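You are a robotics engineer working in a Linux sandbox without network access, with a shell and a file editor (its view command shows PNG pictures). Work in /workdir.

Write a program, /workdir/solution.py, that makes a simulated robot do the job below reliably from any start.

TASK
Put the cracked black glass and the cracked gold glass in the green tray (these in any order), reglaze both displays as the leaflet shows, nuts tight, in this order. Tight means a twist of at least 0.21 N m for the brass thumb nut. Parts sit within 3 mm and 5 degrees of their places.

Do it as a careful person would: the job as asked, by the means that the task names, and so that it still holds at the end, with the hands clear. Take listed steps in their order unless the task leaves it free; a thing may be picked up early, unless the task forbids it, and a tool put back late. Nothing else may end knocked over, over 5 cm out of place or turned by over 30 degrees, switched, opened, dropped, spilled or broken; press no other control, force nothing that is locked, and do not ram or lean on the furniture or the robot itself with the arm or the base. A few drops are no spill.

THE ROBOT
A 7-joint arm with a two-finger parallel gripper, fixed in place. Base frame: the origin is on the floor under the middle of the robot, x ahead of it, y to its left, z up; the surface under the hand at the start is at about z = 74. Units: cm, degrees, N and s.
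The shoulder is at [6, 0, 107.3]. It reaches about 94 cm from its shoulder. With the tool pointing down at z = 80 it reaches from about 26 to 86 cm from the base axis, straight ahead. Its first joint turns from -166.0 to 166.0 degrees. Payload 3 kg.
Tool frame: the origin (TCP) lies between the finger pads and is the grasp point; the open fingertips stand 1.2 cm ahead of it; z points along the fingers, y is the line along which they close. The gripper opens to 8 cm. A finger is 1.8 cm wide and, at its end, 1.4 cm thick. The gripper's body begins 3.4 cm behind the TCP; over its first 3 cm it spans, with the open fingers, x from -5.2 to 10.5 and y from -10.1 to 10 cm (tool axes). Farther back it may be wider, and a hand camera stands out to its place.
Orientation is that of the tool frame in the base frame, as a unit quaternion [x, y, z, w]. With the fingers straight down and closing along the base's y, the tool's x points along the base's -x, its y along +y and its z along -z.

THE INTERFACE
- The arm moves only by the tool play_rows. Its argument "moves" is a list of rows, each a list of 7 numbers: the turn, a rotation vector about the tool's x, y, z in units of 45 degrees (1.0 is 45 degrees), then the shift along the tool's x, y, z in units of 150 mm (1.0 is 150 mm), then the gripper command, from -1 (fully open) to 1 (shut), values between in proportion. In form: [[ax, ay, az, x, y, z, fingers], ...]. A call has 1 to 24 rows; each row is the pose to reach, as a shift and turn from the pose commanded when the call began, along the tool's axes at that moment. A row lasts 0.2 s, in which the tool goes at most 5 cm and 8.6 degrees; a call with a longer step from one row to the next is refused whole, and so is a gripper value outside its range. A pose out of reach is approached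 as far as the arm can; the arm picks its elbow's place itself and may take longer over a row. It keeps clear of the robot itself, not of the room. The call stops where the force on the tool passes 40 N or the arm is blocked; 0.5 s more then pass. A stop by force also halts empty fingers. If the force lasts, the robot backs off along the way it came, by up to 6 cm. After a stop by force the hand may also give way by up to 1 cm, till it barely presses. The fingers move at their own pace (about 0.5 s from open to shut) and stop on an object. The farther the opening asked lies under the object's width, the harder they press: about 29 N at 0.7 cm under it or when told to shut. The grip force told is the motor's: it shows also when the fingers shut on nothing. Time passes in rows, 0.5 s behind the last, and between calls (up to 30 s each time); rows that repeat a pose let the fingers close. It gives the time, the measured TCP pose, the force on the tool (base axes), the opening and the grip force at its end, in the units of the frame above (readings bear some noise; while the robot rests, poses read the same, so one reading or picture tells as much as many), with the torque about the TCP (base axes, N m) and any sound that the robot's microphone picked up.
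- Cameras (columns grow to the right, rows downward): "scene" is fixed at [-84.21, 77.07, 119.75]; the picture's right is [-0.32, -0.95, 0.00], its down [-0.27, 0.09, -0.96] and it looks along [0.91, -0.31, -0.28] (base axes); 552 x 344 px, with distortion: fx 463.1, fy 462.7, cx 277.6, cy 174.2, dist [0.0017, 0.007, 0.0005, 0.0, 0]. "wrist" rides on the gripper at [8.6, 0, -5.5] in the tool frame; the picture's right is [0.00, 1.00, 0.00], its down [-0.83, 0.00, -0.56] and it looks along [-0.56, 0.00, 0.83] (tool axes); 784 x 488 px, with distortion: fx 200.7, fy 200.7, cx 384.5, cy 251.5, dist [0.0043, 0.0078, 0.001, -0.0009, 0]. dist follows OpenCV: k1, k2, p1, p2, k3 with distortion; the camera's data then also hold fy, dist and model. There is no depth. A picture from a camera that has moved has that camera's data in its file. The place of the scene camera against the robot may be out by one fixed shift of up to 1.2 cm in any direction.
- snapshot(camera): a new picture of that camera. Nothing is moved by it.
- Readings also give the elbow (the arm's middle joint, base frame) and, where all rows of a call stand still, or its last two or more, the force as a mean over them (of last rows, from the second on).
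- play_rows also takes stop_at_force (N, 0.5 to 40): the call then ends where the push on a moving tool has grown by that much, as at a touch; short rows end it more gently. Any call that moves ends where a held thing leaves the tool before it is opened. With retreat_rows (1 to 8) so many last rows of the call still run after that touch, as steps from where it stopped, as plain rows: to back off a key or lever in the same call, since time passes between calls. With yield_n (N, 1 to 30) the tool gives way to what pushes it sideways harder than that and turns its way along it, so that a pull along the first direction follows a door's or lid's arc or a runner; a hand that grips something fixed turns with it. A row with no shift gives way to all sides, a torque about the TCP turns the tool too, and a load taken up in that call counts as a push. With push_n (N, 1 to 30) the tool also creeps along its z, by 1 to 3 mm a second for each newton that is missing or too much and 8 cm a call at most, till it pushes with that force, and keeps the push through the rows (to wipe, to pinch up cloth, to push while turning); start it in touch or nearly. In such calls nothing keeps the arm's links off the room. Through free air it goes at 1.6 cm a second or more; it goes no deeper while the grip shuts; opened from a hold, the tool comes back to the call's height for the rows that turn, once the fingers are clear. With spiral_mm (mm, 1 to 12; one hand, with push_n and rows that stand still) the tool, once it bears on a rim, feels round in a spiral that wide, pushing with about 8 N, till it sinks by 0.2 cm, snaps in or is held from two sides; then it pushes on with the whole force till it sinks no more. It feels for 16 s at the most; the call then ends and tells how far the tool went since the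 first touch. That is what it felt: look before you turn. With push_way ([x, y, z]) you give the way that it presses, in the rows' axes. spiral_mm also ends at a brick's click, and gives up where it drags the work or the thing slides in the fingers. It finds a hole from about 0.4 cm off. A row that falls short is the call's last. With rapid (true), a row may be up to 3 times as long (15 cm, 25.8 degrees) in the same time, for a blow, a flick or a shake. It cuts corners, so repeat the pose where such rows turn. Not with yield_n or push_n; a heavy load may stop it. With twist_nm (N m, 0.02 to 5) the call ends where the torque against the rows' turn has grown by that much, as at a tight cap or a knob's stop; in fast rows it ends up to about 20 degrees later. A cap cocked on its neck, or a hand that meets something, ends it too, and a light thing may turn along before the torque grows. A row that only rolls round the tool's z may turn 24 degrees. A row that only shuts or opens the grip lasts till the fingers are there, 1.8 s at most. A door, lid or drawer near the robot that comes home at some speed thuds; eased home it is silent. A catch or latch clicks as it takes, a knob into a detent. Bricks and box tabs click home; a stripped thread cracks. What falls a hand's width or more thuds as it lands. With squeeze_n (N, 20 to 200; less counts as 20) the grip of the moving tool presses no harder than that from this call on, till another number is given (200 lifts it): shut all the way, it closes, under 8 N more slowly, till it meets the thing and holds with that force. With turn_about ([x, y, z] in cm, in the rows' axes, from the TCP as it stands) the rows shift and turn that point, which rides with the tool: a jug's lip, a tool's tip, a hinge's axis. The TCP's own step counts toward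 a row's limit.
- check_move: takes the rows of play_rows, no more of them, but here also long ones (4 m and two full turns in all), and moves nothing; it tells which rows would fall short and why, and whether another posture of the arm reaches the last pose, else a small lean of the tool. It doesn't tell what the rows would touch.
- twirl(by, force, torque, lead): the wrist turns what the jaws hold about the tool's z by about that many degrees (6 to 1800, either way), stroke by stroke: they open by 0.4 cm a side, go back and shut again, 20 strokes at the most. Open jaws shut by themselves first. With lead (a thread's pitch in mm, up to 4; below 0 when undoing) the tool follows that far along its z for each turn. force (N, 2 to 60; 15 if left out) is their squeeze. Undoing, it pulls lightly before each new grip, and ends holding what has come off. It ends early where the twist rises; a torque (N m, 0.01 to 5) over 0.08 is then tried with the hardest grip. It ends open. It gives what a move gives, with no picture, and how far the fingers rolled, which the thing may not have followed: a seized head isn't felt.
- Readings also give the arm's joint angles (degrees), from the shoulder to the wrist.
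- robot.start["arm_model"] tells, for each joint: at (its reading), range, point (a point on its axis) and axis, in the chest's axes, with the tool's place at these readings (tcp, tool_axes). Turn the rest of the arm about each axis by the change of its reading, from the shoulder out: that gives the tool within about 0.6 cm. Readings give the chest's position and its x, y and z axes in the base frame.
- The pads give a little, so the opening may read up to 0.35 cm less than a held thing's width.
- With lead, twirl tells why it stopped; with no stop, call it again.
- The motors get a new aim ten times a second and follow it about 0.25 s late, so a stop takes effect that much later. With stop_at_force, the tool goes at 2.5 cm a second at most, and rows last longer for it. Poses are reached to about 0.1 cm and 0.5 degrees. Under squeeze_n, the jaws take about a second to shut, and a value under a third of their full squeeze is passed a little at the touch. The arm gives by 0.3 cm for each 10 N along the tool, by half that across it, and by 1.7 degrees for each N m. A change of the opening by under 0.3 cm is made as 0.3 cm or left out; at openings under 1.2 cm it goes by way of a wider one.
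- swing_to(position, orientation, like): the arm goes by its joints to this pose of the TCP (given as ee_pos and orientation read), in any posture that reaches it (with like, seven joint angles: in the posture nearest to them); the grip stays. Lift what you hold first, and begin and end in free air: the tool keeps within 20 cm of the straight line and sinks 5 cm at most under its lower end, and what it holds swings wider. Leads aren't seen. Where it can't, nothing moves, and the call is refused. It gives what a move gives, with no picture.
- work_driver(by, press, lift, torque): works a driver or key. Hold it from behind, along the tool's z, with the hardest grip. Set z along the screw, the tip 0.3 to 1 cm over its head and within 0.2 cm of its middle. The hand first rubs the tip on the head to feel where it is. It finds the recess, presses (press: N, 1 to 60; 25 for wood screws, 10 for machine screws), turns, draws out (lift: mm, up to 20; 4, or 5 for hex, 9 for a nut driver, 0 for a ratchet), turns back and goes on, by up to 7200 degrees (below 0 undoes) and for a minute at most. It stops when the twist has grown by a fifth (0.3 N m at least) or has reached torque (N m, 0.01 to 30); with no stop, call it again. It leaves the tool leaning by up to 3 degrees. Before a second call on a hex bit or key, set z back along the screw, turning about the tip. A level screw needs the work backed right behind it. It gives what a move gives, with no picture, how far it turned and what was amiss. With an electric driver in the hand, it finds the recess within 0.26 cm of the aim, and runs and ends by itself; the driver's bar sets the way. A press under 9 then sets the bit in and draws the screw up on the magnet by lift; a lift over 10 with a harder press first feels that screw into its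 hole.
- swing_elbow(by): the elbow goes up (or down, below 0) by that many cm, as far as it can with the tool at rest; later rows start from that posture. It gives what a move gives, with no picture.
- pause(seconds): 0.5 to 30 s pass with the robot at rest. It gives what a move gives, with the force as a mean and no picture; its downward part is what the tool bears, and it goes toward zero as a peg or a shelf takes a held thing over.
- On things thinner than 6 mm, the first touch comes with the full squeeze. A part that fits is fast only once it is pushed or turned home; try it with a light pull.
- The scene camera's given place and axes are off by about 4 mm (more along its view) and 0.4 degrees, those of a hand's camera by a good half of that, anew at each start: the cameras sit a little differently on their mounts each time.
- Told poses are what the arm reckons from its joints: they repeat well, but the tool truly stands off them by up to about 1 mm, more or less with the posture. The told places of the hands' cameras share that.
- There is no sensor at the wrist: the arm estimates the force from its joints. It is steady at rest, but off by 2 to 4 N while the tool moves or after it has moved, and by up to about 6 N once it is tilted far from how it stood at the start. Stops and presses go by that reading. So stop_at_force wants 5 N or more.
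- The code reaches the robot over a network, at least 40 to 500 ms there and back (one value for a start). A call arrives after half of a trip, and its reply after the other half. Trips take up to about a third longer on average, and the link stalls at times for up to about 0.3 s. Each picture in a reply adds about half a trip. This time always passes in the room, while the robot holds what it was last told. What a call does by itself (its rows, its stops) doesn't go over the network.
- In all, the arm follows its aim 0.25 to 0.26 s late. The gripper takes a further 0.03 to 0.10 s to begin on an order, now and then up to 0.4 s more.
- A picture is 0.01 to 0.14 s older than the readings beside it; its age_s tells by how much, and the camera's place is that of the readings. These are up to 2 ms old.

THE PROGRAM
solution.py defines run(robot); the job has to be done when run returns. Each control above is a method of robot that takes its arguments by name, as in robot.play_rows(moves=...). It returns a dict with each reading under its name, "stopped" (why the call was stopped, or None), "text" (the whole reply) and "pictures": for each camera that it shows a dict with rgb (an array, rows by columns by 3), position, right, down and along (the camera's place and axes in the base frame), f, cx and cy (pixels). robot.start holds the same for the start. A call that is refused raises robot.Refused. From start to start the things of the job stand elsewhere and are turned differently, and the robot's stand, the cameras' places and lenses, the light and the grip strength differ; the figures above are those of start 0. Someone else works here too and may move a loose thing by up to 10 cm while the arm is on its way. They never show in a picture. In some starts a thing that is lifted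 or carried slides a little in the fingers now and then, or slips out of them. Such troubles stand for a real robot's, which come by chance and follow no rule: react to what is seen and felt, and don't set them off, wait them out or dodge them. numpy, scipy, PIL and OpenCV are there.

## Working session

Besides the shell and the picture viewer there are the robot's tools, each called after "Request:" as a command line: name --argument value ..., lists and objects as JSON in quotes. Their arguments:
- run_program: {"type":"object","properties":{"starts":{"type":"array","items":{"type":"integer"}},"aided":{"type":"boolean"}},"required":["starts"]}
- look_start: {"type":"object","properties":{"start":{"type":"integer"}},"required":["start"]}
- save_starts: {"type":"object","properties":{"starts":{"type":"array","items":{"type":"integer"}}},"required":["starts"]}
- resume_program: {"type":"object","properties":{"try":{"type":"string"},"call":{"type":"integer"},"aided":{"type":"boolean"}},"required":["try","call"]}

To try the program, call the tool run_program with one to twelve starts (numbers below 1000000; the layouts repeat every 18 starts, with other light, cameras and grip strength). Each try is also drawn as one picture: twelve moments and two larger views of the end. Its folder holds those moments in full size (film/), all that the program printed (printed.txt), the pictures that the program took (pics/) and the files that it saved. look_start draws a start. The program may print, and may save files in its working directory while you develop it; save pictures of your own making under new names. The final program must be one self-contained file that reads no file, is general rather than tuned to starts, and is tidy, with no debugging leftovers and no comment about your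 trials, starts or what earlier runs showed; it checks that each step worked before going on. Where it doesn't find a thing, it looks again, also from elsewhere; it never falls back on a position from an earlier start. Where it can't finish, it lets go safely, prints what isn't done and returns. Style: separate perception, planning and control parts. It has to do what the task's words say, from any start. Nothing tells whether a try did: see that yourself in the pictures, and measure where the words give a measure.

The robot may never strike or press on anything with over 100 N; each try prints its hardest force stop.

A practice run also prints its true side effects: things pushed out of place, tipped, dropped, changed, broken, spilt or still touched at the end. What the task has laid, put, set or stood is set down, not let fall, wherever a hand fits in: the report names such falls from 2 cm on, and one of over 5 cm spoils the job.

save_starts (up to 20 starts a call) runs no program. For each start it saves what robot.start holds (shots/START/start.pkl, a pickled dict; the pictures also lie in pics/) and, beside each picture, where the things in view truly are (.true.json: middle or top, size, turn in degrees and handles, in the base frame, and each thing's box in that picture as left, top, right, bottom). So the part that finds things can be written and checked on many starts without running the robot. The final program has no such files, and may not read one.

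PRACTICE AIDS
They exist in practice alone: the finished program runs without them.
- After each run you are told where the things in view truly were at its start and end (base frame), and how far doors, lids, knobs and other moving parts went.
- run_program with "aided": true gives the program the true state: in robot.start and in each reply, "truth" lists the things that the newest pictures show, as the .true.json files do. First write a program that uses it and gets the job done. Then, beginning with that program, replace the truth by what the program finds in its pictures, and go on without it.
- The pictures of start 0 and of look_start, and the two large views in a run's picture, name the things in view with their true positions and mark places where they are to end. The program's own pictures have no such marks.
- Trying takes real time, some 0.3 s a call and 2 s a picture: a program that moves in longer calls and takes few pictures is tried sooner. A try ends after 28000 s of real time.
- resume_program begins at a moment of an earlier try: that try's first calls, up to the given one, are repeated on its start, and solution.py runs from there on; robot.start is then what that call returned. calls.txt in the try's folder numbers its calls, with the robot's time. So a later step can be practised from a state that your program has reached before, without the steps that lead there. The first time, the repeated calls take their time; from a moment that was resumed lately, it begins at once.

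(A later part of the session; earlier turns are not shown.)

```bash
cd /workdir; cat src/d_planning.py
```

```text
# ============================================================================
# Planning
# ============================================================================

POINTING_DOWN = motion([0, 0, 0, 0, 180, 0])
FINGERTIPS = 1.2                  # ahead of the TCP
WRIST_TURN = (-108.0, 203.0)      # the tool's heading, counted from the arm's own direction
WRIST_BEHIND, WRIST_ASIDE, WRIST_REACH = 20.7, 8.8, 71.2
HAND = np.vstack([grid((-3.3, 3.3), (-10.1, 10.1), -3.4, 1.5), grid((-5.2, 10.5), (-3, 3), -3.4, 1.5)])
ARM = np.vstack([HAND[HAND[:, 0] < -3] - [0, 0, depth] for depth in (1.5, 3, 5)]
                + [grid((-7, 7), (-7, 7), z, 3.5) for z in (-10, -18, -28)])
LEANS = (0, 6, 12, 18, 24, 30, -6, -12, -18)
RELEASE_GAP = 0.3                 # between each finger and a part that is let go
HIGHEST_RELEASE = 1.3             # over a seat, where the fingers cannot go lower
LONGEST_DRAG = 12
DRAG_LEADS = (0, 2, 3.5, 4.5, -2, -3.5)           # where fingers may bear on a part, ahead of its middle
PUSH_SPOTS = (0, 0.7, -0.7, 1.4, -1.4, 2.1, -2.1)  # where they may push its end, beside its middle
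NOT_FREED = 140.0                 # a cost above that of any stroke that frees a part
LEANING = 8                       # the tilt from which a part is taken to lean on something
FREE_BENCH = (-45, -18), (36, 30)                 # its corners in the mould's frame


def tool_pose(x, y, z, heading, pitch=0.0, roll=0.0):
    """The tool pointing down, with its camera looking towards `heading`."""
    return pose(x, y, z, heading) @ motion([0, 0, 0, roll, pitch, 0]) @ POINTING_DOWN


def heading_of(tool):
    return yaw_of(tool @ POINTING_DOWN)


def at_height(frame, z):
    return raised(frame, z - frame[2, 3])


class Kinematics:
    """What the arm can reach, and the way between two poses that its wrist allows."""

    def __init__(self, start):
        self.shoulder = np.add(start["chest position"], start["arm_model"]["point"][0])

    def bearing(self, tool):
        wrist = tool[:3, 3] - WRIST_BEHIND * tool[:3, 2] - self.shoulder
        return np.degrees(np.arctan2(wrist[1], wrist[0]))

    def wrist_turn(self, tool, near=np.mean(WRIST_TURN)):
        return near + wrap(heading_of(tool) - self.bearing(tool) - near)

    def slack(self, tool):
        """How many cm the arm could stretch or fold farther; below 0 if a pose is out of reach."""
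        to_flange = tool[:3, 3] - WRIST_BEHIND * tool[:3, 2] - self.shoulder
        axial = to_flange @ tool[:3, 2]
        radial = np.sqrt(to_flange @ to_flange - axial ** 2) - WRIST_ASIDE
        return min(WRIST_REACH - np.hypot(axial, radial), radial - 15)

    def reaches(self, tool):
        return self.slack(tool) > 0 and WRIST_TURN[0] < self.wrist_turn(tool) < WRIST_TURN[1]

    def strain(self, tool):
        """A cost for a pose near the arm's limits; infinite if it, or the way down to it, is out of reach."""
        if not (self.reaches(tool) and self.reaches(raised(tool, 6))):
            return np.inf
        turn = self.wrist_turn(tool)
        return abs(turn - 20) / 60 + 0.5 * max(turn - 185, 0) + 8 * max(1.0 - self.slack(tool), 0)

    def path(self, start, wrist_turn, targets, stride):
        """Poses along straight lines through the targets, at most `stride` cm apart."""
        def numbers(tool, turn):
            lean = tool[:3, :3] @ tool_pose(0, 0, 0, heading_of(tool))[:3, :3].T
            return np.r_[tool[:3, 3], Rotation.from_matrix(lean).as_rotvec(degrees=True),
                         self.bearing(tool) + turn]

        wrist_turn = self.wrist_turn(start, wrist_turn)
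        waypoints = [numbers(start, wrist_turn)]
        for target in targets:
            turn = self.wrist_turn(target, wrist_turn)
            if abs(turn - wrist_turn) > 20:
                turn = self.wrist_turn(target)
            wrist_turn, change = turn, numbers(target, turn) - waypoints[-1]
            count = max(1, int(np.ceil(max(np.linalg.norm(change[:3]) / stride,
                                           np.hypot(np.linalg.norm(change[3:6]), change[6]) / 7.5))))
            strides = np.r_[0.35, 0.7, np.ones(count - 1), 0.7, 0.35] if count > 2 else np.ones(count)
            waypoints += list(waypoints[-1] + np.outer(np.cumsum(strides) / strides.sum(), change))
        return [motion(w[:6]) @ tool_pose(0, 0, 0, w[6]) for w in waypoints[1:]]


class Relief:
    """The top faces of all that the hand must not touch, over a level floor."""

    def __init__(self, bodies, floor):
        frames = np.array([place @ middle for place, faces in bodies for middle, _ in faces]).reshape(-1, 4, 4)
        frames[:, :3, 2] = (0, 0, 1)
        self.inverses = np.linalg.inv(frames)
        self.halves = np.array([halves for _, faces in bodies for _, halves in faces]).reshape(-1, 2)
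        self.floor = floor

    def clearances(self, points, margin=0.0):
        """How far each point can sink before it meets a face that is widened by a margin."""
        local = self.inverses[:, :3, :3] @ points.T + self.inverses[:, :3, 3:]
        over = (abs(local[:, :2]) < self.halves[..., None] + margin).all(1)
        return np.minimum(local[:, 2].min(0, where=over, initial=np.inf), points[:, 2] - self.floor)

    def room(self, points, margin=0.0):
        return self.clearances(points, margin).min(initial=np.inf)

    def emerged(self, kind, frame):
        """A tilted pose, raised by as much as its lower half dips into what lies under it."""
        points = transform(frame, kind.underside)
        room = self.clearances(points[points[:, 2] < frame[2, 3]])
        return raised(frame, -room.min(where=room > -0.35, initial=0.0))

    def bed(self, kind, frame):
        """The pose in which a part comes to rest on what lies under it."""
        room = self.clearances(transform(frame, kind.underside))
        under = room > -0.35
        if not under.any():
            return frame
        plane = np.c_[np.ones(under.sum()), kind.underside[under, :2]]
        sink, along_x, along_y = linprog([-1, 0, 0], plane, room[under], bounds=[(-9, 9), (-1, 1), (-1, 1)]).x
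        return raised(frame, -sink) @ motion([0, 0, 0, *np.degrees([-along_y, along_x]), 0])

    def slide(self, kind, frame, way):
        """The poses of a part, cm by cm, as it is dragged till it is stopped; and whether it grazes anything."""
        core = (abs(kind.underside[:, :2]) < np.array(kind.size[:2]) / 2 - 0.5).all(1)
        for _ in range(LONGEST_DRAG):
            points = transform(frame, kind.underside)
            free = self.clearances(points) > -0.15
            if any(self.room(points[free & core] + [*share * way, 0]) < -0.15 for share in (0.25, 0.5, 0.75, 1)):
                return
            frame = self.bed(kind, pose(*way) @ frame)
            yield frame, self.room(transform(frame, kind.underside), 0.25) < -0.35


def joined(first, second):
    """Whether two pedestals belong to one rest."""
    return any(apart(first @ pose(side * REST_PITCH), second) < 1.2 for side in (1, -1))


def way_out(mould, part):
    """The shift that draws a part on the bench clear of the mould, which stands on feet and may overhang it."""
    points = transform(np.linalg.solve(mould, part.pose), part.kind.underside)
    depths = np.array(MOULD.size[:2]) / 2 + 0.5 - abs(points[:, :2])
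    under = (depths > 0).all(1) & (points[:, 2] < 0.6 - BASE_HEIGHT)
    if not under.any():
        return np.zeros(2)
    axis = depths[under].max(0).argmin()
    return mould[:2, axis] * np.copysign(max(depths[under, axis].max(), 0.3), points[under, axis].mean())


def finger_points(narrowest, widest):
    """Points on the undersides of the fingers as they move between two openings."""
    back = widest / 2 + 1.4
    finger = np.vstack([grid((-0.9, 0.9), (narrowest / 2, back), FINGERTIPS, 0.45),
                        grid((-1.1, 1.1), (back, back + 1.5), -0.8, 0.6)])
    return np.vstack([finger, finger * [1, -1, 1]])


@dataclass(eq=False)
class Part:
    kind: Kind
    pose: np.ndarray
    hold: np.ndarray = None       # its pose in the tool's frame, while it is in the hand
    host: "Part" = None           # the tray or the mould, once it is in its place there
    handled: bool = False         # whether it has been in the hand
    misses: list = field(default_factory=list)    # tool poses at which it could not be taken
    drags: list = field(default_factory=list)     # directions in which it has been dragged

    def tool_for(self, goal, height=0.0):
        """The pose of the tool that holds it this high over a goal."""
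        return raised(goal, height) @ np.linalg.inv(self.hold)


@dataclass
class Seat:
    """Where a part is to end, and how it gets there."""
    host: Part                    # the tray or the mould
    place: np.ndarray             # in the frame of the host
    guided: float                 # the height over the seat from which guides surround it
    slack: tuple = (0.3, 0.27)    # how far its corners may end off: sideways and upwards
    studded: bool = False         # whether the way down over studs may have to be felt for
    walled: bool = False          # whether a part can be led in along a wall
    symmetry: float = 360.0       # the turn after which any part lies as well in it

    @property
    def pose(self):
        return self.host.pose @ self.place

    def poses(self, kind):
        return [self.pose @ pose(yaw=turn) for turn in np.arange(0, 360, min(kind.symmetry, self.symmetry))]

    def nearest(self, kind, frame):
        return min(self.poses(kind), key=lambda goal: kind.displacement(goal, frame))

    def holds(self, kind, frame, lift=0.0):
        """Whether a part at this pose is in the seat, or no more than `lift` over it."""
        goal = self.nearest(kind, frame)
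        rise = kind.rise(goal, frame)
        return (not kind.righting and kind.displacement(goal, frame) < self.slack[0]
                and -0.6 < rise.min() and rise.max() < self.slack[1] + lift)


class TraySeat(Seat):
    def holds(self, kind, frame, lift=0.0):
        """Whether a part lies anywhere inside the tray."""
        corners = transform(np.linalg.solve(self.host.pose, frame), kind.corners)
        return (abs(corners) < (TRAY.size[0] / 2, TRAY.size[1] / 2, 2.0 + lift)).all()


@dataclass
class Grasp:
    tool: np.ndarray              # in the part's frame
    opening: float                # of the fingers on their way down
    roll: float                   # by which the fingers will turn the part as they shut
    cost: float


@dataclass
class Stroke:
    """The fingertips move a part sideways, to bring it where it can be taken."""
    tool: np.ndarray              # as they begin
    opening: float
    shift: np.ndarray
    bearing: bool                 # whether they bear on its top; if not, they push its end
    frees: bool                   # whether it can be taken afterwards; if not, a further stroke will follow


class Planner:
    """Chooses how the hand goes about a part, given what lies round it."""

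    def __init__(self, relief, mould, kinematics):
        self.relief, self.mould, self.kinematics = relief, mould, kinematics

    def awkwardness(self, tool):
        """A cost for a hand that is near the arm's limits, or far out from where the bench is known to be free."""
        distance = np.linalg.norm(transform(tool, HAND) - self.mould[:3, 3], axis=1).max()
        return self.kinematics.strain(tool) + 0.5 * max(distance - 30, 0)

    def shortfall(self, tool, span, gap, clearance):
        """How far the tool has to stay over a pose for open fingers to keep clear, and what that costs."""
        hand = self.relief.room(transform(tool, HAND), 0.8) - 0.5
        fingers = [self.relief.room(transform(tool, finger_points(span + 2 * margin, span + 2 * gap)), margin)
                   for margin in (0.08, 0.4)]
        needed, wanted = (max(0.0, clearance - min(room, hand)) for room in fingers)
        return needed, 10 * needed + 8 * min(wanted - needed, 1.0)

    def release(self, kind, tool):
        """How far over a pose the tool lets go, and what that costs."""
        height, cost = self.shortfall(tool, kind.grip.span, RELEASE_GAP, 0.1)
        return height, cost + self.kinematics.strain(tool) if height < HIGHEST_RELEASE else np.inf

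    def goal(self, part, goals):
        """Of equally good poses for a part in the hand, the one that the arm suits best, or None."""
        costs = [self.release(part.kind, part.tool_for(goal))[1] for goal in goals]
        return goals[np.argmin(costs)] if np.isfinite(min(costs)) else None

    def grasp(self, part, goals, least=np.inf):
        """The best way, under a cost of `least`, to hold a part both where it lies and at a goal; or None.

        The fingers go as deep as there is room for, so that a part may slide in them and still be held.
        For a thin part they bear lightly on what it lies on.
        """
        kind, best = part.kind, None
        grip, thickness = kind.grip, kind.size[2]
        clearance = min(0.15, thickness - 0.4)
        for roll, lean, offset, heading in product(grip.rolls, LEANS, grip.offsets, grip.headings):
            cost = (1.5 if lean < 0 else 1.0) * abs(lean) + 1.5 * abs(roll) + 0.5 * offset ** 2 - 0.4 * offset
            if cost >= least:
                continue
            tool = (part.pose @ pose(yaw=heading) @ tool_pose(offset, 0, grip.tips, 0, lean)
                    @ motion([0, 0, 0, roll, 0, 0]) @ pose(z=-FINGERTIPS))
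            cost += self.awkwardness(tool)
            cost += 10 * sum(np.linalg.norm(step_between(miss, tool)) < 4 for miss in part.misses)
            if cost >= least:
                continue
            leaning, rolling = abs(np.sin(np.radians([lean, roll])))
            span = grip.span + thickness * rolling
            options = [(*self.shortfall(tool, span, gap, clearance), gap) for gap in (0.7, 0.45, 0.25)]
            rise, crowding, gap = min(options, key=lambda option: option[1] - 5 * option[2])
            if grip.tips + rise - clearance - 0.9 * leaning + span / 2 * rolling > 0.65 * thickness:
                continue
            cost += crowding + 5 * (0.7 - gap)
            held, squared = np.linalg.solve(part.pose, raised(tool, rise)), 0 if kind.flat else roll
            if cost < least:
                cost += min((self.release(kind, goal @ held @ motion([0, 0, 0, -squared, 0, 0]))[1]
                             for goal in goals), default=np.inf)
            if cost < least:
                best, least = Grasp(held, span + 2 * gap, squared, cost), cost
        return best

    def shift(self, part, goals):
        """The stroke that frees a part, or None.

        One that leans may jam, or take its support along, when the fingers bear on it; it is pushed every other time.
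        """
        pushed = tilt_of(part.pose) > LEANING and len(part.drags) % 2 == 0
        plans = (self.push, self.drag) if pushed else (self.drag, self.push)
        strokes = filter(None, (plan(part, goals) for plan in plans))
        return max(strokes, key=lambda stroke: stroke.frees, default=None)

    def detour(self, part, way, length):
        """The cost of a stroke after which a part still cannot be taken: it had best go far, and not back."""
        return NOT_FREED + 10 * (LONGEST_DRAG - length) + 40 * sum(way @ tried < -0.5 for tried in part.drags)

    def push(self, part, goals):
        """The stroke that pushes a part by one end till the other can be taken, or else far along; or None."""
        kind, best, least = part.kind, None, np.inf
        for turn, length in product((0, 180), (1.5, 2.5, 3.5, 4.5, 6, 8, 10)):
            frame = part.pose @ pose(yaw=turn)
            way, end = levelled(frame)[:2, 1], kind.size[1] / 2
            moved = self.relief.bed(kind, pose(*length * way) @ part.pose)
            ahead = transform(frame, grid((-2, 2), (end, end + length + 0.5), 0, 0.5))
            if self.relief.room(ahead) < -0.3 or self.overhang(moved) > self.overhang(part.pose):
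                continue
            grasp = self.grasp(Part(kind, moved), goals)
            outlay = grasp.cost + length if grasp else self.detour(part, way, length)
            for spot, (side, reach) in product(PUSH_SPOTS, ((90, 0.9), (0, 1.4), (180, 1.4))):
                tool = tool_pose(*transform(frame, (spot, -end - reach - 0.5, 0)), yaw_of(frame) + side)
                tools = [pose(*way * s, FINGERTIPS - 0.5) @ tool for s in np.linspace(0, length + 0.5, 12)]
                cost = outlay + 3 * abs(spot) + self.awkwardness(tools[0])
                if cost < least and self.clear(tools, 0):
                    best, least = Stroke(tools[0], 0, way * (length + 0.5), False, bool(grasp)), cost
        return best

    def drag(self, part, goals):
        """The stroke that drags a part to where it lies flat and is easy to take, or else far along; or None."""
        kind, best, least = part.kind, None, np.inf
        for way in map(unit, yaw_of(part.pose) + np.arange(0, 360, 22.5)):
            outlay = 12 * sum(way @ tried > 0.8 for tried in part.drags) - 20 * way @ part.pose[:2, 2]
            frames, costs = [part.pose], [np.inf]
            for length, (frame, grazes) in enumerate(self.relief.slide(kind, part.pose, way), 1):
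                frames.append(frame)
                outlay += 1.5 + 5 * grazes
                if outlay >= least or self.overhang(frame) > self.overhang(part.pose):
                    break
                grasp = tilt_of(frame) < 3 and self.grasp(Part(kind, frame), goals, min(least, NOT_FREED) - outlay)
                costs.append(grasp.cost if grasp else self.detour(part, way, length))
                total = outlay + min(max(costs[-margin:]) + 12 * (3 - margin) for margin in (1, 2, 3))
                if total < least:
                    strokes = (self.stroke(kind, frames, lead * way, bool(grasp)) for lead in DRAG_LEADS)
                    stroke = next(filter(None, strokes), None)
                    if stroke is None:
                        break
                    best, least = stroke, total
        return best

    def overhang(self, frame):
        """How far a pose lies outside the stretch of bench that is known to be free."""
        place = np.linalg.solve(self.mould, frame)[:2, 3]
        return abs(place - place.clip(*FREE_BENCH)).max()

    def stroke(self, kind, frames, lead, frees):
        """How the hand follows a part through some poses, bearing on it so far from its middle; or None."""
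        opening, slope, spot = max(kind.grip.span / 2 - 0.7, 0), frames[0][:2, 2], lead @ frames[0][:2, :2]
        if (abs(spot) > np.maximum(np.array(kind.size[:2]) / 2 - 1, 0.3)).any():
            return None
        tops = [transform(frame, (*spot, kind.size[2])) for frame in frames]
        ways = [[tool_pose(x, y, z + FINGERTIPS, heading) for x, y, z in tops] for heading in range(0, 360, 15)]
        costs = [max(map(self.awkwardness, (tools[0], tools[-1]))) + 20 * abs(slope @ tools[0][:2, 1])
                 + sum(self.shortfall(tool, opening, 0, 0)[1] for tool in tools) if self.clear(tools, opening)
                 else np.inf for tools in ways]
        tools = ways[np.argmin(costs)]
        return Stroke(tools[0], opening, (tops[-1] - tops[0])[:2], True, frees) if np.isfinite(min(costs)) else None

    def clear(self, tools, opening):
        return all(self.shortfall(tool, opening, 0, 0)[0] == 0 for tool in tools)

    def perches(self, kind, pedestals):
        """The best few poses on some pedestals in which a part can be turned upright."""
        def cost(perch):
            tools = [raised(tool, height) for turn in turns_at(kind, perch) for tool in turn for height in (0, 1)]
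            outwards = wrap(heading_of(tools[0]) - self.kinematics.bearing(tools[0])) if tools else 0
            if (not kind.righting.outwards[0] < outwards < kind.righting.outwards[1]
                    or self.relief.room(transform(perch, kind.underside)) < -0.1
                    or not all(map(self.kinematics.reaches, tools))
                    or any(self.relief.room(transform(tool, ARM), 0.3) < 0 for tool in tools)
                    or any(self.shortfall(tool, kind.righting.span, 0.5, 0)[0] > 0 for tool in tools)):
                return np.inf
            grips = [perch @ tool_pose(0, 0, kind.grip.tips + FINGERTIPS, kind.grip.headings[0] + turn)
                     for turn in (0, 180)]
            release = min(self.release(kind, tool)[1] + self.awkwardness(tool) for tool in grips)
            return release + abs(abs(outwards) - 80) / 20

        perches = [top @ pose(yaw=yaw) @ kind.righting.perch for top in pedestals for yaw in range(0, 360, 15)]
        costs = [cost(perch) for perch in perches]
        return [perches[k] for k in np.argsort(costs)[:3] if np.isfinite(costs[k])]


def turns_at(kind, perch):
    """The poses of the tool in each of the turns that bring a perched part upright."""
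    place = perch @ np.linalg.inv(kind.righting.perch)
    return [[place @ tool_pose(x, 0, z, 0, lean) @ pose(z=-FINGERTIPS - 0.05) for x, z, lean in turn]
            for turn in kind.righting.turns]


def slanted_way(kind, goal, rim, end):
    """Poses that dip one end of a flat part into its pocket, push it to the wall and level the part."""
    pivot = pose(0, end * kind.size[1] / 2)
    return [goal @ pose(0, end * y, rim + z) @ pivot @ motion([0, 0, 0, -end * slant, 0, 0]) @ np.linalg.inv(pivot)
            for y, z, slant in ((-0.2, 0.3, 3), (-0.2, -0.3, 3), (0.13, -0.3, 3), (0.13, -0.3, 0))]


def nudge(caught):
    """How far to aim off a seat, in its axes, after a part was caught at these poses against it."""
    pattern = [(0, 0), (0, 0), (1, 0), (-1, 0), (0, 0), (0, 1), (0, -1), (1, 1), (-1, -1)]
    downhill = sum(p[:2, 2] / np.linalg.norm(p[:2, 2]) for p in caught if tilt_of(p) > 1.2)
    return 0.06 * (np.clip(downhill, -2, 2) + np.array(pattern[len(caught) % len(pattern)]))


def pocket(near_bar, far_bar, x, z):
    """The middle of the pocket between two guide bars that face each other."""
    near, far = transform(near_bar, (x, 0.2, 0)), transform(far_bar, (-x, 0.2, 0))
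    along = far - near
    return pose(*(near + far)[:2] / 2, z, np.degrees(np.arctan2(-along[0], along[1])))
```

```bash
cd /workdir; sed -n 1,380p src/e_control.py
```

```text
# ============================================================================
# Control
# ============================================================================

class Unfinished(Exception):
    """A step of the job cannot be done."""


class Arm:
    """Moves the tool to poses in the base frame and takes pictures with its camera.

    Each move returns why the robot stopped early, or None.
    """
    WIDEST = 8.0

    def __init__(self, robot):
        self.robot = robot
        self.reading = robot.start
        self.kinematics = Kinematics(robot.start)
        self.calibration = Calibration()
        self.mount = np.linalg.solve(self.tool, camera_pose(robot.start["pictures"]["wrist"]))
        self.asked_opening = self.WIDEST
        self.aim = self.tool      # the pose that the robot was last told; its rows count from there

    @property
    def tool(self):
        turn = Rotation.from_quat(self.reading["orientation"]).as_rotvec(degrees=True)
        return motion(np.r_[self.reading["ee_pos"], turn])

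    @property
    def opening(self):
        return self.reading["grip_width"]

    def rows(self, poses):
        fingers = 1 - 2 * self.asked_opening / self.WIDEST
        steps = [step_between(self.aim, p) for p in poses]
        return [[*map(float, s[3:] / 45), *map(float, s[:3] / 15), float(fingers)] for s in steps]

    def play(self, poses, **options):
        for first in range(0, len(poses), 24):
            batch = poses[first:first + 24]
            self.reading = self.robot.play_rows(moves=self.rows(batch), **options)
            lag = step_between(batch[-1], self.tool)
            shift, turn = np.linalg.norm(lag.reshape(2, 3), axis=1)
            followed = shift < 0.14 and turn < 0.7 and not self.reading["stopped"]
            self.aim = batch[-1] @ motion(0.3 * lag) if followed else self.tool
            if self.reading["stopped"] or shift > 1.5 or turn > 3:
                return self.reading["stopped"] or "the arm fell short"
        return None

    def route(self, *targets, stride=4.5):
        return self.kinematics.path(self.tool, -self.reading["joint angles"][6], targets, stride)

    def move(self, *targets, stride=4.5):
        poses = self.route(*targets, stride=stride)
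        return self.play(poses + poses[-1:] * 2)

    def travel(self, target, ceiling, stride=4.5):
        """Go up to the height `ceiling`, across, and gently down to a pose."""
        start = self.tool
        over = at_height(target, max(ceiling, target[2, 3]))
        if apart(start, target) < 1.5 and np.linalg.norm(step_between(start, target)[3:]) < 8:
            return self.move(at_height(target, max(start[2, 3], target[2, 3])), target, stride=1.5)
        stopped = self.move(at_height(start, max(ceiling, start[2, 3])), over, stride=stride)
        return stopped or (self.move(target, stride=1.5) if over[2, 3] > target[2, 3] else None)

    def swing(self, target):
        """Go to a pose by the joints, ending with the elbow up; returns whether the robot found a way."""
        try:
            self.reading = self.robot.swing_to(
                position=target[:3, 3].tolist(), orientation=Rotation.from_matrix(target[:3, :3]).as_quat().tolist(),
                like=[float(self.kinematics.bearing(target)), -10, 0, 125, 0, 60, 0])
        except self.robot.Refused:
            return False
        self.aim = self.tool
        return True

    def unhook(self):
        """If the arm is caught behind the mast of its stand, back away and swing round inside the mast."""
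        shoulder, bearing = self.kinematics.shoulder, self.kinematics.bearing(self.tool)
        forward = pose(*shoulder, -bearing / 2) @ pose(*-shoulder) @ self.tool
        if "robot's body" not in self.robot.check_move(moves=self.rows([forward]))["text"]:
            return
        for back in np.copysign((15, 30, 45, 60), bearing):
            self.move(pose(*shoulder, bearing + back) @ tool_pose(45, 0, 9, -45))
            if self.swing(pose(*shoulder, np.copysign(30, bearing)) @ tool_pose(25, 0, 28, 0)):
                return
        raise Unfinished("the arm is caught behind its stand")

    def settle(self, target):
        """Take out what is left of the way to a pose, in hops too long for the motors to ignore."""
        for _ in range(3):
            error = step_between(self.tool, target)
            if np.linalg.norm(error[:3]) < 0.04 and np.linalg.norm(error[3:]) < 0.2:
                break
            stopped = self.move(raised(target, 0.3), raised(target, 0.3), target, stride=1.0)
            if stopped:
                return stopped
        return None

    def lower(self, target, force=7.0, stride=0.24):
        """Go slowly to a pose nearby; a touch ends the move."""
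        start = self.tool
        step = step_between(start, target)
        count = max(1, int(np.linalg.norm(step[:3]) / stride))
        poses = [start @ motion(step * k / count) for k in range(1, count + 1)]
        return self.play(poses + [target] * 2, stop_at_force=force)

    def feel_way_down(self):
        """Press lightly and circle, till what is held finds its studs and sinks."""
        return self.play([self.aim] * 3, push_n=6, spiral_mm=2, push_way=[float(-z) for z in self.tool[2, :3]])

    def rub(self, shift):
        """Move sideways while pressing lightly down."""
        return self.play([pose(*shift * k / 24) @ self.aim for k in range(1, 25)], push_n=6, stop_at_force=15)

    def lift(self, height):
        return self.move(raised(self.tool, height), stride=1.0)

    def set_opening(self, opening):
        self.asked_opening = float(np.clip(opening, 0, self.WIDEST))
        return self.play([self.aim] * 3)

    def twirl(self, angle, squeeze, torque, pitch):
        self.reading = self.robot.twirl(by=float(angle), force=squeeze, torque=torque, lead=10 * pitch)
        self.aim, self.asked_opening = self.tool, self.opening
        return self.reading["stopped"]

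    def squeeze(self, force):
        """Shut the jaws with a force, as far as they are strong enough."""
        self.asked_opening = 0.0
        self.play([self.aim] * 8, squeeze_n=force)
        corrected = force * force / max(self.reading["gripper_force"], 1.0)
        self.play([self.aim] * 5, squeeze_n=float(min(corrected, 200)))

    def resists_turning(self, force):
        """Turn a many-sided thing; returns whether it stays while the jaws ride up over its corners."""
        start, opening = self.tool, self.asked_opening
        self.squeeze(force)
        readings = [self.opening]
        for angle in range(5, 70, 5):
            if self.play([start @ pose(yaw=angle)] * 3):
                break
            readings.append(self.opening)
        self.set_opening(opening)
        return max(readings - np.minimum.accumulate(readings)) > 0.045

    def look(self):
        shot = self.robot.snapshot(camera="wrist")["pictures"]["wrist"]
        picture = Picture(shot, self.calibration, self.tool @ self.mount)
        picture.cover_gripper(self.tool, self.opening)
        return picture


# How far a pose may be off, in the part's axes: lying flat at a known height, lying anyhow, after a fall.
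FLAT = (0.5, 0.5, 0.04, 0.1, 0.1, 3.0)
ANYHOW = (0.5, 0.5, 0.3, 3.0, 3.0, 3.0)
FALLEN = (1.0, 1.0, 1.0, 12.0, 12.0, 6.0)
CONVINCING, CERTAIN = 0.5, 0.65   # merits of a sighting that is believed, and of one that ends a search
GRIP_TOLERANCE = 0.42             # of the opening that shows a part to be between the fingers


class Bench:
    """What is known of the things on the bench; carries the camera round to find out."""
    # Tool poses in the mould's frame, as the arguments of tool_pose.
    CALIBRATION_VIEWS = [(0, 3, 14, 90), (-10, 4, 12, 90), (-3, 0, 11, 180), (-6, 0, 15, 180, 22),
                         (10, 4, 12, 90), (3, 0, 11, 5), (0, 7, 14, 90, 25),
                         (-5, 3, 13, 90, 0, 22), (5, 3, 13, 90, 0, -22)]
    SURVEYS = [[(28, -8, 24, 90), (0, -8, 24, 90), (-30, -8, 24, 90)],
               [(-36, 0, 20, 110), (-20, -14, 20, 70), (-12, 5, 20, 90),
                (12, 5, 20, 90), (16, -14, 20, 110), (28, 0, 20, 70)]]
    EXTENT = (54, 33)             # of the bench round the mould
    LOOSE_KINDS = (TRAY, NEW_GLASS, PAD, GOLD_GLASS, BAR, NUT, PLATE, BLACK_GLASS)

    def __init__(self, arm):
        self.arm = arm
        self.fixture = Part(MOULD, pose())
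        self.leaflets = []
        self.pedestals = []       # the tops of those on which flat parts are supplied
        self.parts = []

    @property
    def mould(self):
        return self.fixture.pose

    @property
    def surface(self):
        return self.mould @ pose(z=-BASE_HEIGHT)

    def relief(self, without=None, floor=0.0):
        bodies = [(leaflet, LEAFLET.faces) for leaflet in self.leaflets]
        bodies += [(top, PEDESTAL.faces) for top in self.pedestals]
        bodies += [(pose(*(first + second)[:3, 3] / 2, yaw_of(first)), REST_LINK)
                   for first, second in combinations(self.pedestals, 2) if joined(first, second)]
        bodies += [(part.pose, part.kind.faces) for part in [self.fixture, *self.parts]
                   if part is not without and part.hold is None]
        return Relief(bodies, self.surface[2, 3] + floor)

    def planner(self, without=None):
        return Planner(self.relief(without), self.mould, self.arm.kinematics)

    @property
    def load(self):
        """The part in the hand, or None."""
        return next((part for part in self.parts if part.hold is not None), None)

    def go_to(self, target):
        """Bring the tool to a pose, over all that lies on the way, and no higher than that takes."""
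        arm, load = self.arm, self.load
        riders = [finger_points(*sorted([arm.opening, arm.asked_opening])), HAND + [0, 0, 0.5]]
        if load:
            riders.append(transform(load.hold, grid(*load.kind.ranges, -0.6, 1.5)))
        relief, riders = self.relief(floor=TALLEST_PART), np.vstack(riders)
        route = [arm.tool, *arm.route(at_height(target, arm.tool[2, 3]), stride=1.5)]
        room = min(relief.room(transform(tool, riders), 1.0) for tool in route)
        return arm.travel(target, arm.tool[2, 3] - room + (0.6 if load else 1.5), 3.0 if load else 4.5)

    def look(self):
        """A picture in which what the hand holds, and what the pedestals hide, is disregarded."""
        picture, load = self.arm.look(), self.load
        for top in self.pedestals:
            picture.cover(transform(top, PEDESTAL.corners), 1, top[2, 3] - 1.2)
        if load:
            picture.cover(transform(self.arm.tool @ load.hold, load.kind.corners))
        return picture

    def view(self, tool):
        """A picture from a pose, or as near to it as the arm reaches."""
        inwards = (self.arm.kinematics.shoulder - tool[:3, 3]) * [1, 1, 0]
        for share in np.arange(0, 0.4, 0.03):
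            nearer = pose(*share * inwards) @ tool
            if self.arm.kinematics.reaches(nearer):
                self.go_to(nearer)
                break
        return self.look()

    def views_of(self, place, stands=((-4, 90), (4, 90))):
        """Pictures of a place and what is round it, each from so far to its side and with such a heading."""
        x, y, _ = np.linalg.solve(self.mould, place)[:3, 3]
        return [self.view(self.mould @ tool_pose(np.clip(x, -45, 28) + side, np.clip(y + 1, -19, 14), 13, heading))
                for side, heading in stands]

    def survey(self, views):
        return [self.view(self.mould @ tool_pose(*view)) for view in views]

    def under(self, place):
        """The spot of the bench under a pose."""
        return self.surface @ pose(*np.linalg.solve(self.mould, place)[:2, 3])

    def find_mould(self):
        """Find the mould and calibrate the wrist camera on it."""
        for picture in self.distant_pictures():
            score, guess = search(EMPTY_MOULD, [picture], pose(30, 0, BENCH_HEIGHT + BASE_HEIGHT),
                                  (55, 80), count=1, scale=2.0)[0]
            if score < 0.3:
                continue
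            self.fixture.pose = guess
            self.arm.move(at_height(self.arm.tool, max(self.arm.tool[2, 3], guess[2, 3] + 24)))
            sightings = detect(EMPTY_MOULD, [self.view(guess @ tool_pose(0, 3, 22, 90))], guess, (10, 10),
                               (0, -3, 3), (1, 1, 1, 0.01, 0.01, 3))
            if not sightings or sightings[0].merit < 0.4:
                continue
            self.fixture.pose = levelled(sightings[0].pose)
            sighting = calibrate(self.arm.calibration, self.survey(self.CALIBRATION_VIEWS), self.mould)
            if sighting.support > 0.6:
                self.fixture.pose = sighting.pose
                return
        raise Unfinished("the bonding mould was not found")

    def distant_pictures(self):
        yield self.arm.look()
        yield Picture(self.arm.robot.start["pictures"]["scene"], Calibration())
        for bearing in (30, -30, 80, -80):
            self.arm.travel(pose(yaw=bearing) @ tool_pose(42, 0, BENCH_HEIGHT + 34, 0), BENCH_HEIGHT + 34)
            yield self.arm.look()

    def take_stock(self):
        pictures = self.survey(self.SURVEYS[0])
        matches = search(LEAFLET, pictures, self.surface @ pose(-15, 25), (70, 12),
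                         turns=np.arange(-21, 22, 1.5), count=6, scale=2.0)
        for score, leaflet in matches:
            if score > 0.25 and all(apart(leaflet, other) > 36 for other in self.leaflets):
                self.leaflets.append(fit(LEAFLET, leaflet, pictures, (0.01, 0.5, 0.01, 0.01, 0.01, 2)).pose)
        for kind in self.LOOSE_KINDS:
            sightings = detect(kind, pictures, self.surface, self.EXTENT, (kind.height,), FLAT)
            for sighting in self.unexplained(sightings, pictures, CONVINCING)[:kind.count]:
                self.enter(kind, sighting.pose, pictures)

    def enter(self, kind, frame, pictures):
        """Add a part to the stock, and with it what it is supplied on; a ribbon shows which way round."""
        part = Part(kind, frame)
        self.parts.append(part)
        supplied = at_height(levelled(frame), self.surface[2, 3] + kind.height)
        if abs(kind.rise(frame, supplied)).max() < 0.6:
            part.pose = supplied
            if kind in (GOLD_GLASS, BLACK_GLASS):
                part.pose = max(supplied, supplied @ pose(yaw=180),
                                key=lambda glass: judge(DISPLAY, glass @ DISPLAY_UNDER_GLASS, pictures).merit)
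                self.enter(DISPLAY, part.pose @ DISPLAY_UNDER_GLASS, pictures)
            elif kind.height:
                self.pedestals.append(supplied)
        return part

    def unexplained(self, sightings, pictures, least_merit, sought=None):
        """The sightings that lie in free space and that no known part accounts for; the best first."""
        def buried(sighting):
            bodies = [(leaflet, LEAFLET.faces) for leaflet in self.leaflets]
            bodies += [(self.mould, MOULD.faces[:1])] if sighting.kind.grip else []
            return Relief(bodies, self.surface[2, 3]).room(transform(sighting.pose, sighting.kind.corners), -0.7) < -1

        def accounts_for(part, sighting):
            kind, size = sighting.kind, np.array(sighting.kind.size[:2])
            same = part.kind.name == kind.name
            if not same and sighting.support > 0.7 and (kind is BLACK_GLASS or not kind.flat):
                return False      # a part is still seen when one of these lies on it
            reach = 0.6 * (size if same else size.min())
            return (kind.grip and np.hypot(*np.linalg.solve(sighting.pose, part.pose)[:2, 3] / reach) < 1
                    and fit(part.kind, part.pose, pictures, FLAT, WIDELY).merit > sighting.merit - 0.1)

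        known = [part for part in self.parts if part.kind.grip and part is not sought and part.hold is None]
        clear = [s for s in sightings if s.merit > least_merit * (1.25 if s.kind in (TEETH_UP, TEETH_DOWN) else 1.0)]
        return [s for s in sorted(clear, key=lambda s: -s.merit)
                if not buried(s) and not any(accounts_for(part, s) for part in known)]

    def recognise(self, kind, pictures, area, extent, least_merit, sought):
        """Sightings of a part, however it may lie."""
        sightings = detect(kind, pictures, area, extent, (kind.height,), FLAT)
        for posture in POSTURES.get(kind.name, [kind]) if kind.grip else ():
            sightings += detect(posture, pictures, area, extent, range(5), FALLEN, posture.tumbles)
        return self.unexplained(sightings, pictures, least_merit, sought)

    def searches(self, near):
        """Pictures, with the area that they cover: round the pose `near` first, then all over the bench."""
        if near is not None:
            yield self.views_of(near), self.under(near), (15, 15)
        for views in self.SURVEYS:
            yield self.survey(views), self.surface, self.EXTENT

    def close_looks(self, kind, near, sought):
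        """Look at the likely places of a part one by one, from three sides; yields the sightings at each."""
        examined = []
        for pictures, area, extent in self.searches(near):
            hints = self.recognise(kind, pictures, area, extent, 0.6 * CONVINCING, sought)
            for hint in islice((h for h in hints if all(apart(h.pose, place) > 2 for place in examined)), 3):
                examined.append(hint.pose)
                close = self.views_of(hint.pose, ((0, 150), (0, 90), (0, 30)))
                yield self.recognise(kind, close, self.under(hint.pose), (4, 4), CONVINCING, sought)

    def look_for(self, kind, near=None, sought=None):
        """The best sighting of a part. A display that was in the hand may show its other face."""
        kinds = [kind, OTHER_FACE[kind]] if kind in OTHER_FACE and sought and sought.handled else [kind]
        sightings = []
        for seen in (seen for each in kinds for seen in self.close_looks(each, near, sought)):
            sightings += seen
            if any(sighting.merit > CERTAIN for sighting in seen):
                break
        if not sightings:
            raise Unfinished(f"the {kind.name} was not found")
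        return max(sightings, key=lambda s: s.merit)

    def find(self, kind, near):
        """The waiting part of a kind that lies nearest to a pose."""
        waiting = [part for part in self.parts if part.kind is kind and not part.host]
        if waiting:
            return min(waiting, key=lambda part: apart(part.pose, near))
        sighting = self.look_for(kind)
        return self.enter(sighting.kind, sighting.pose, sighting.pictures)

    def find_again(self, part, host):
        """Find a part that has fallen or been moved. A bar that seems to have swapped its ends has rolled over."""
        for each in dict.fromkeys([host, self.fixture]):
            self.locate(each)
        sighting = self.look_for(part.kind, part.pose, part)
        swapped = part.handled and part.kind in END_FOR_END and sighting.pose[:2, 0] @ part.pose[:2, 0] < 0
        part.kind = END_FOR_END[sighting.kind] if swapped else sighting.kind
        if part.kind.name == NEW_GLASS.name:
            part.kind = FLIPPED_GLASS if part.handled and sighting.lacks(KEY_MARKS) else NEW_GLASS
        part.pose = sighting.pose @ pose(yaw=180 * swapped)
```

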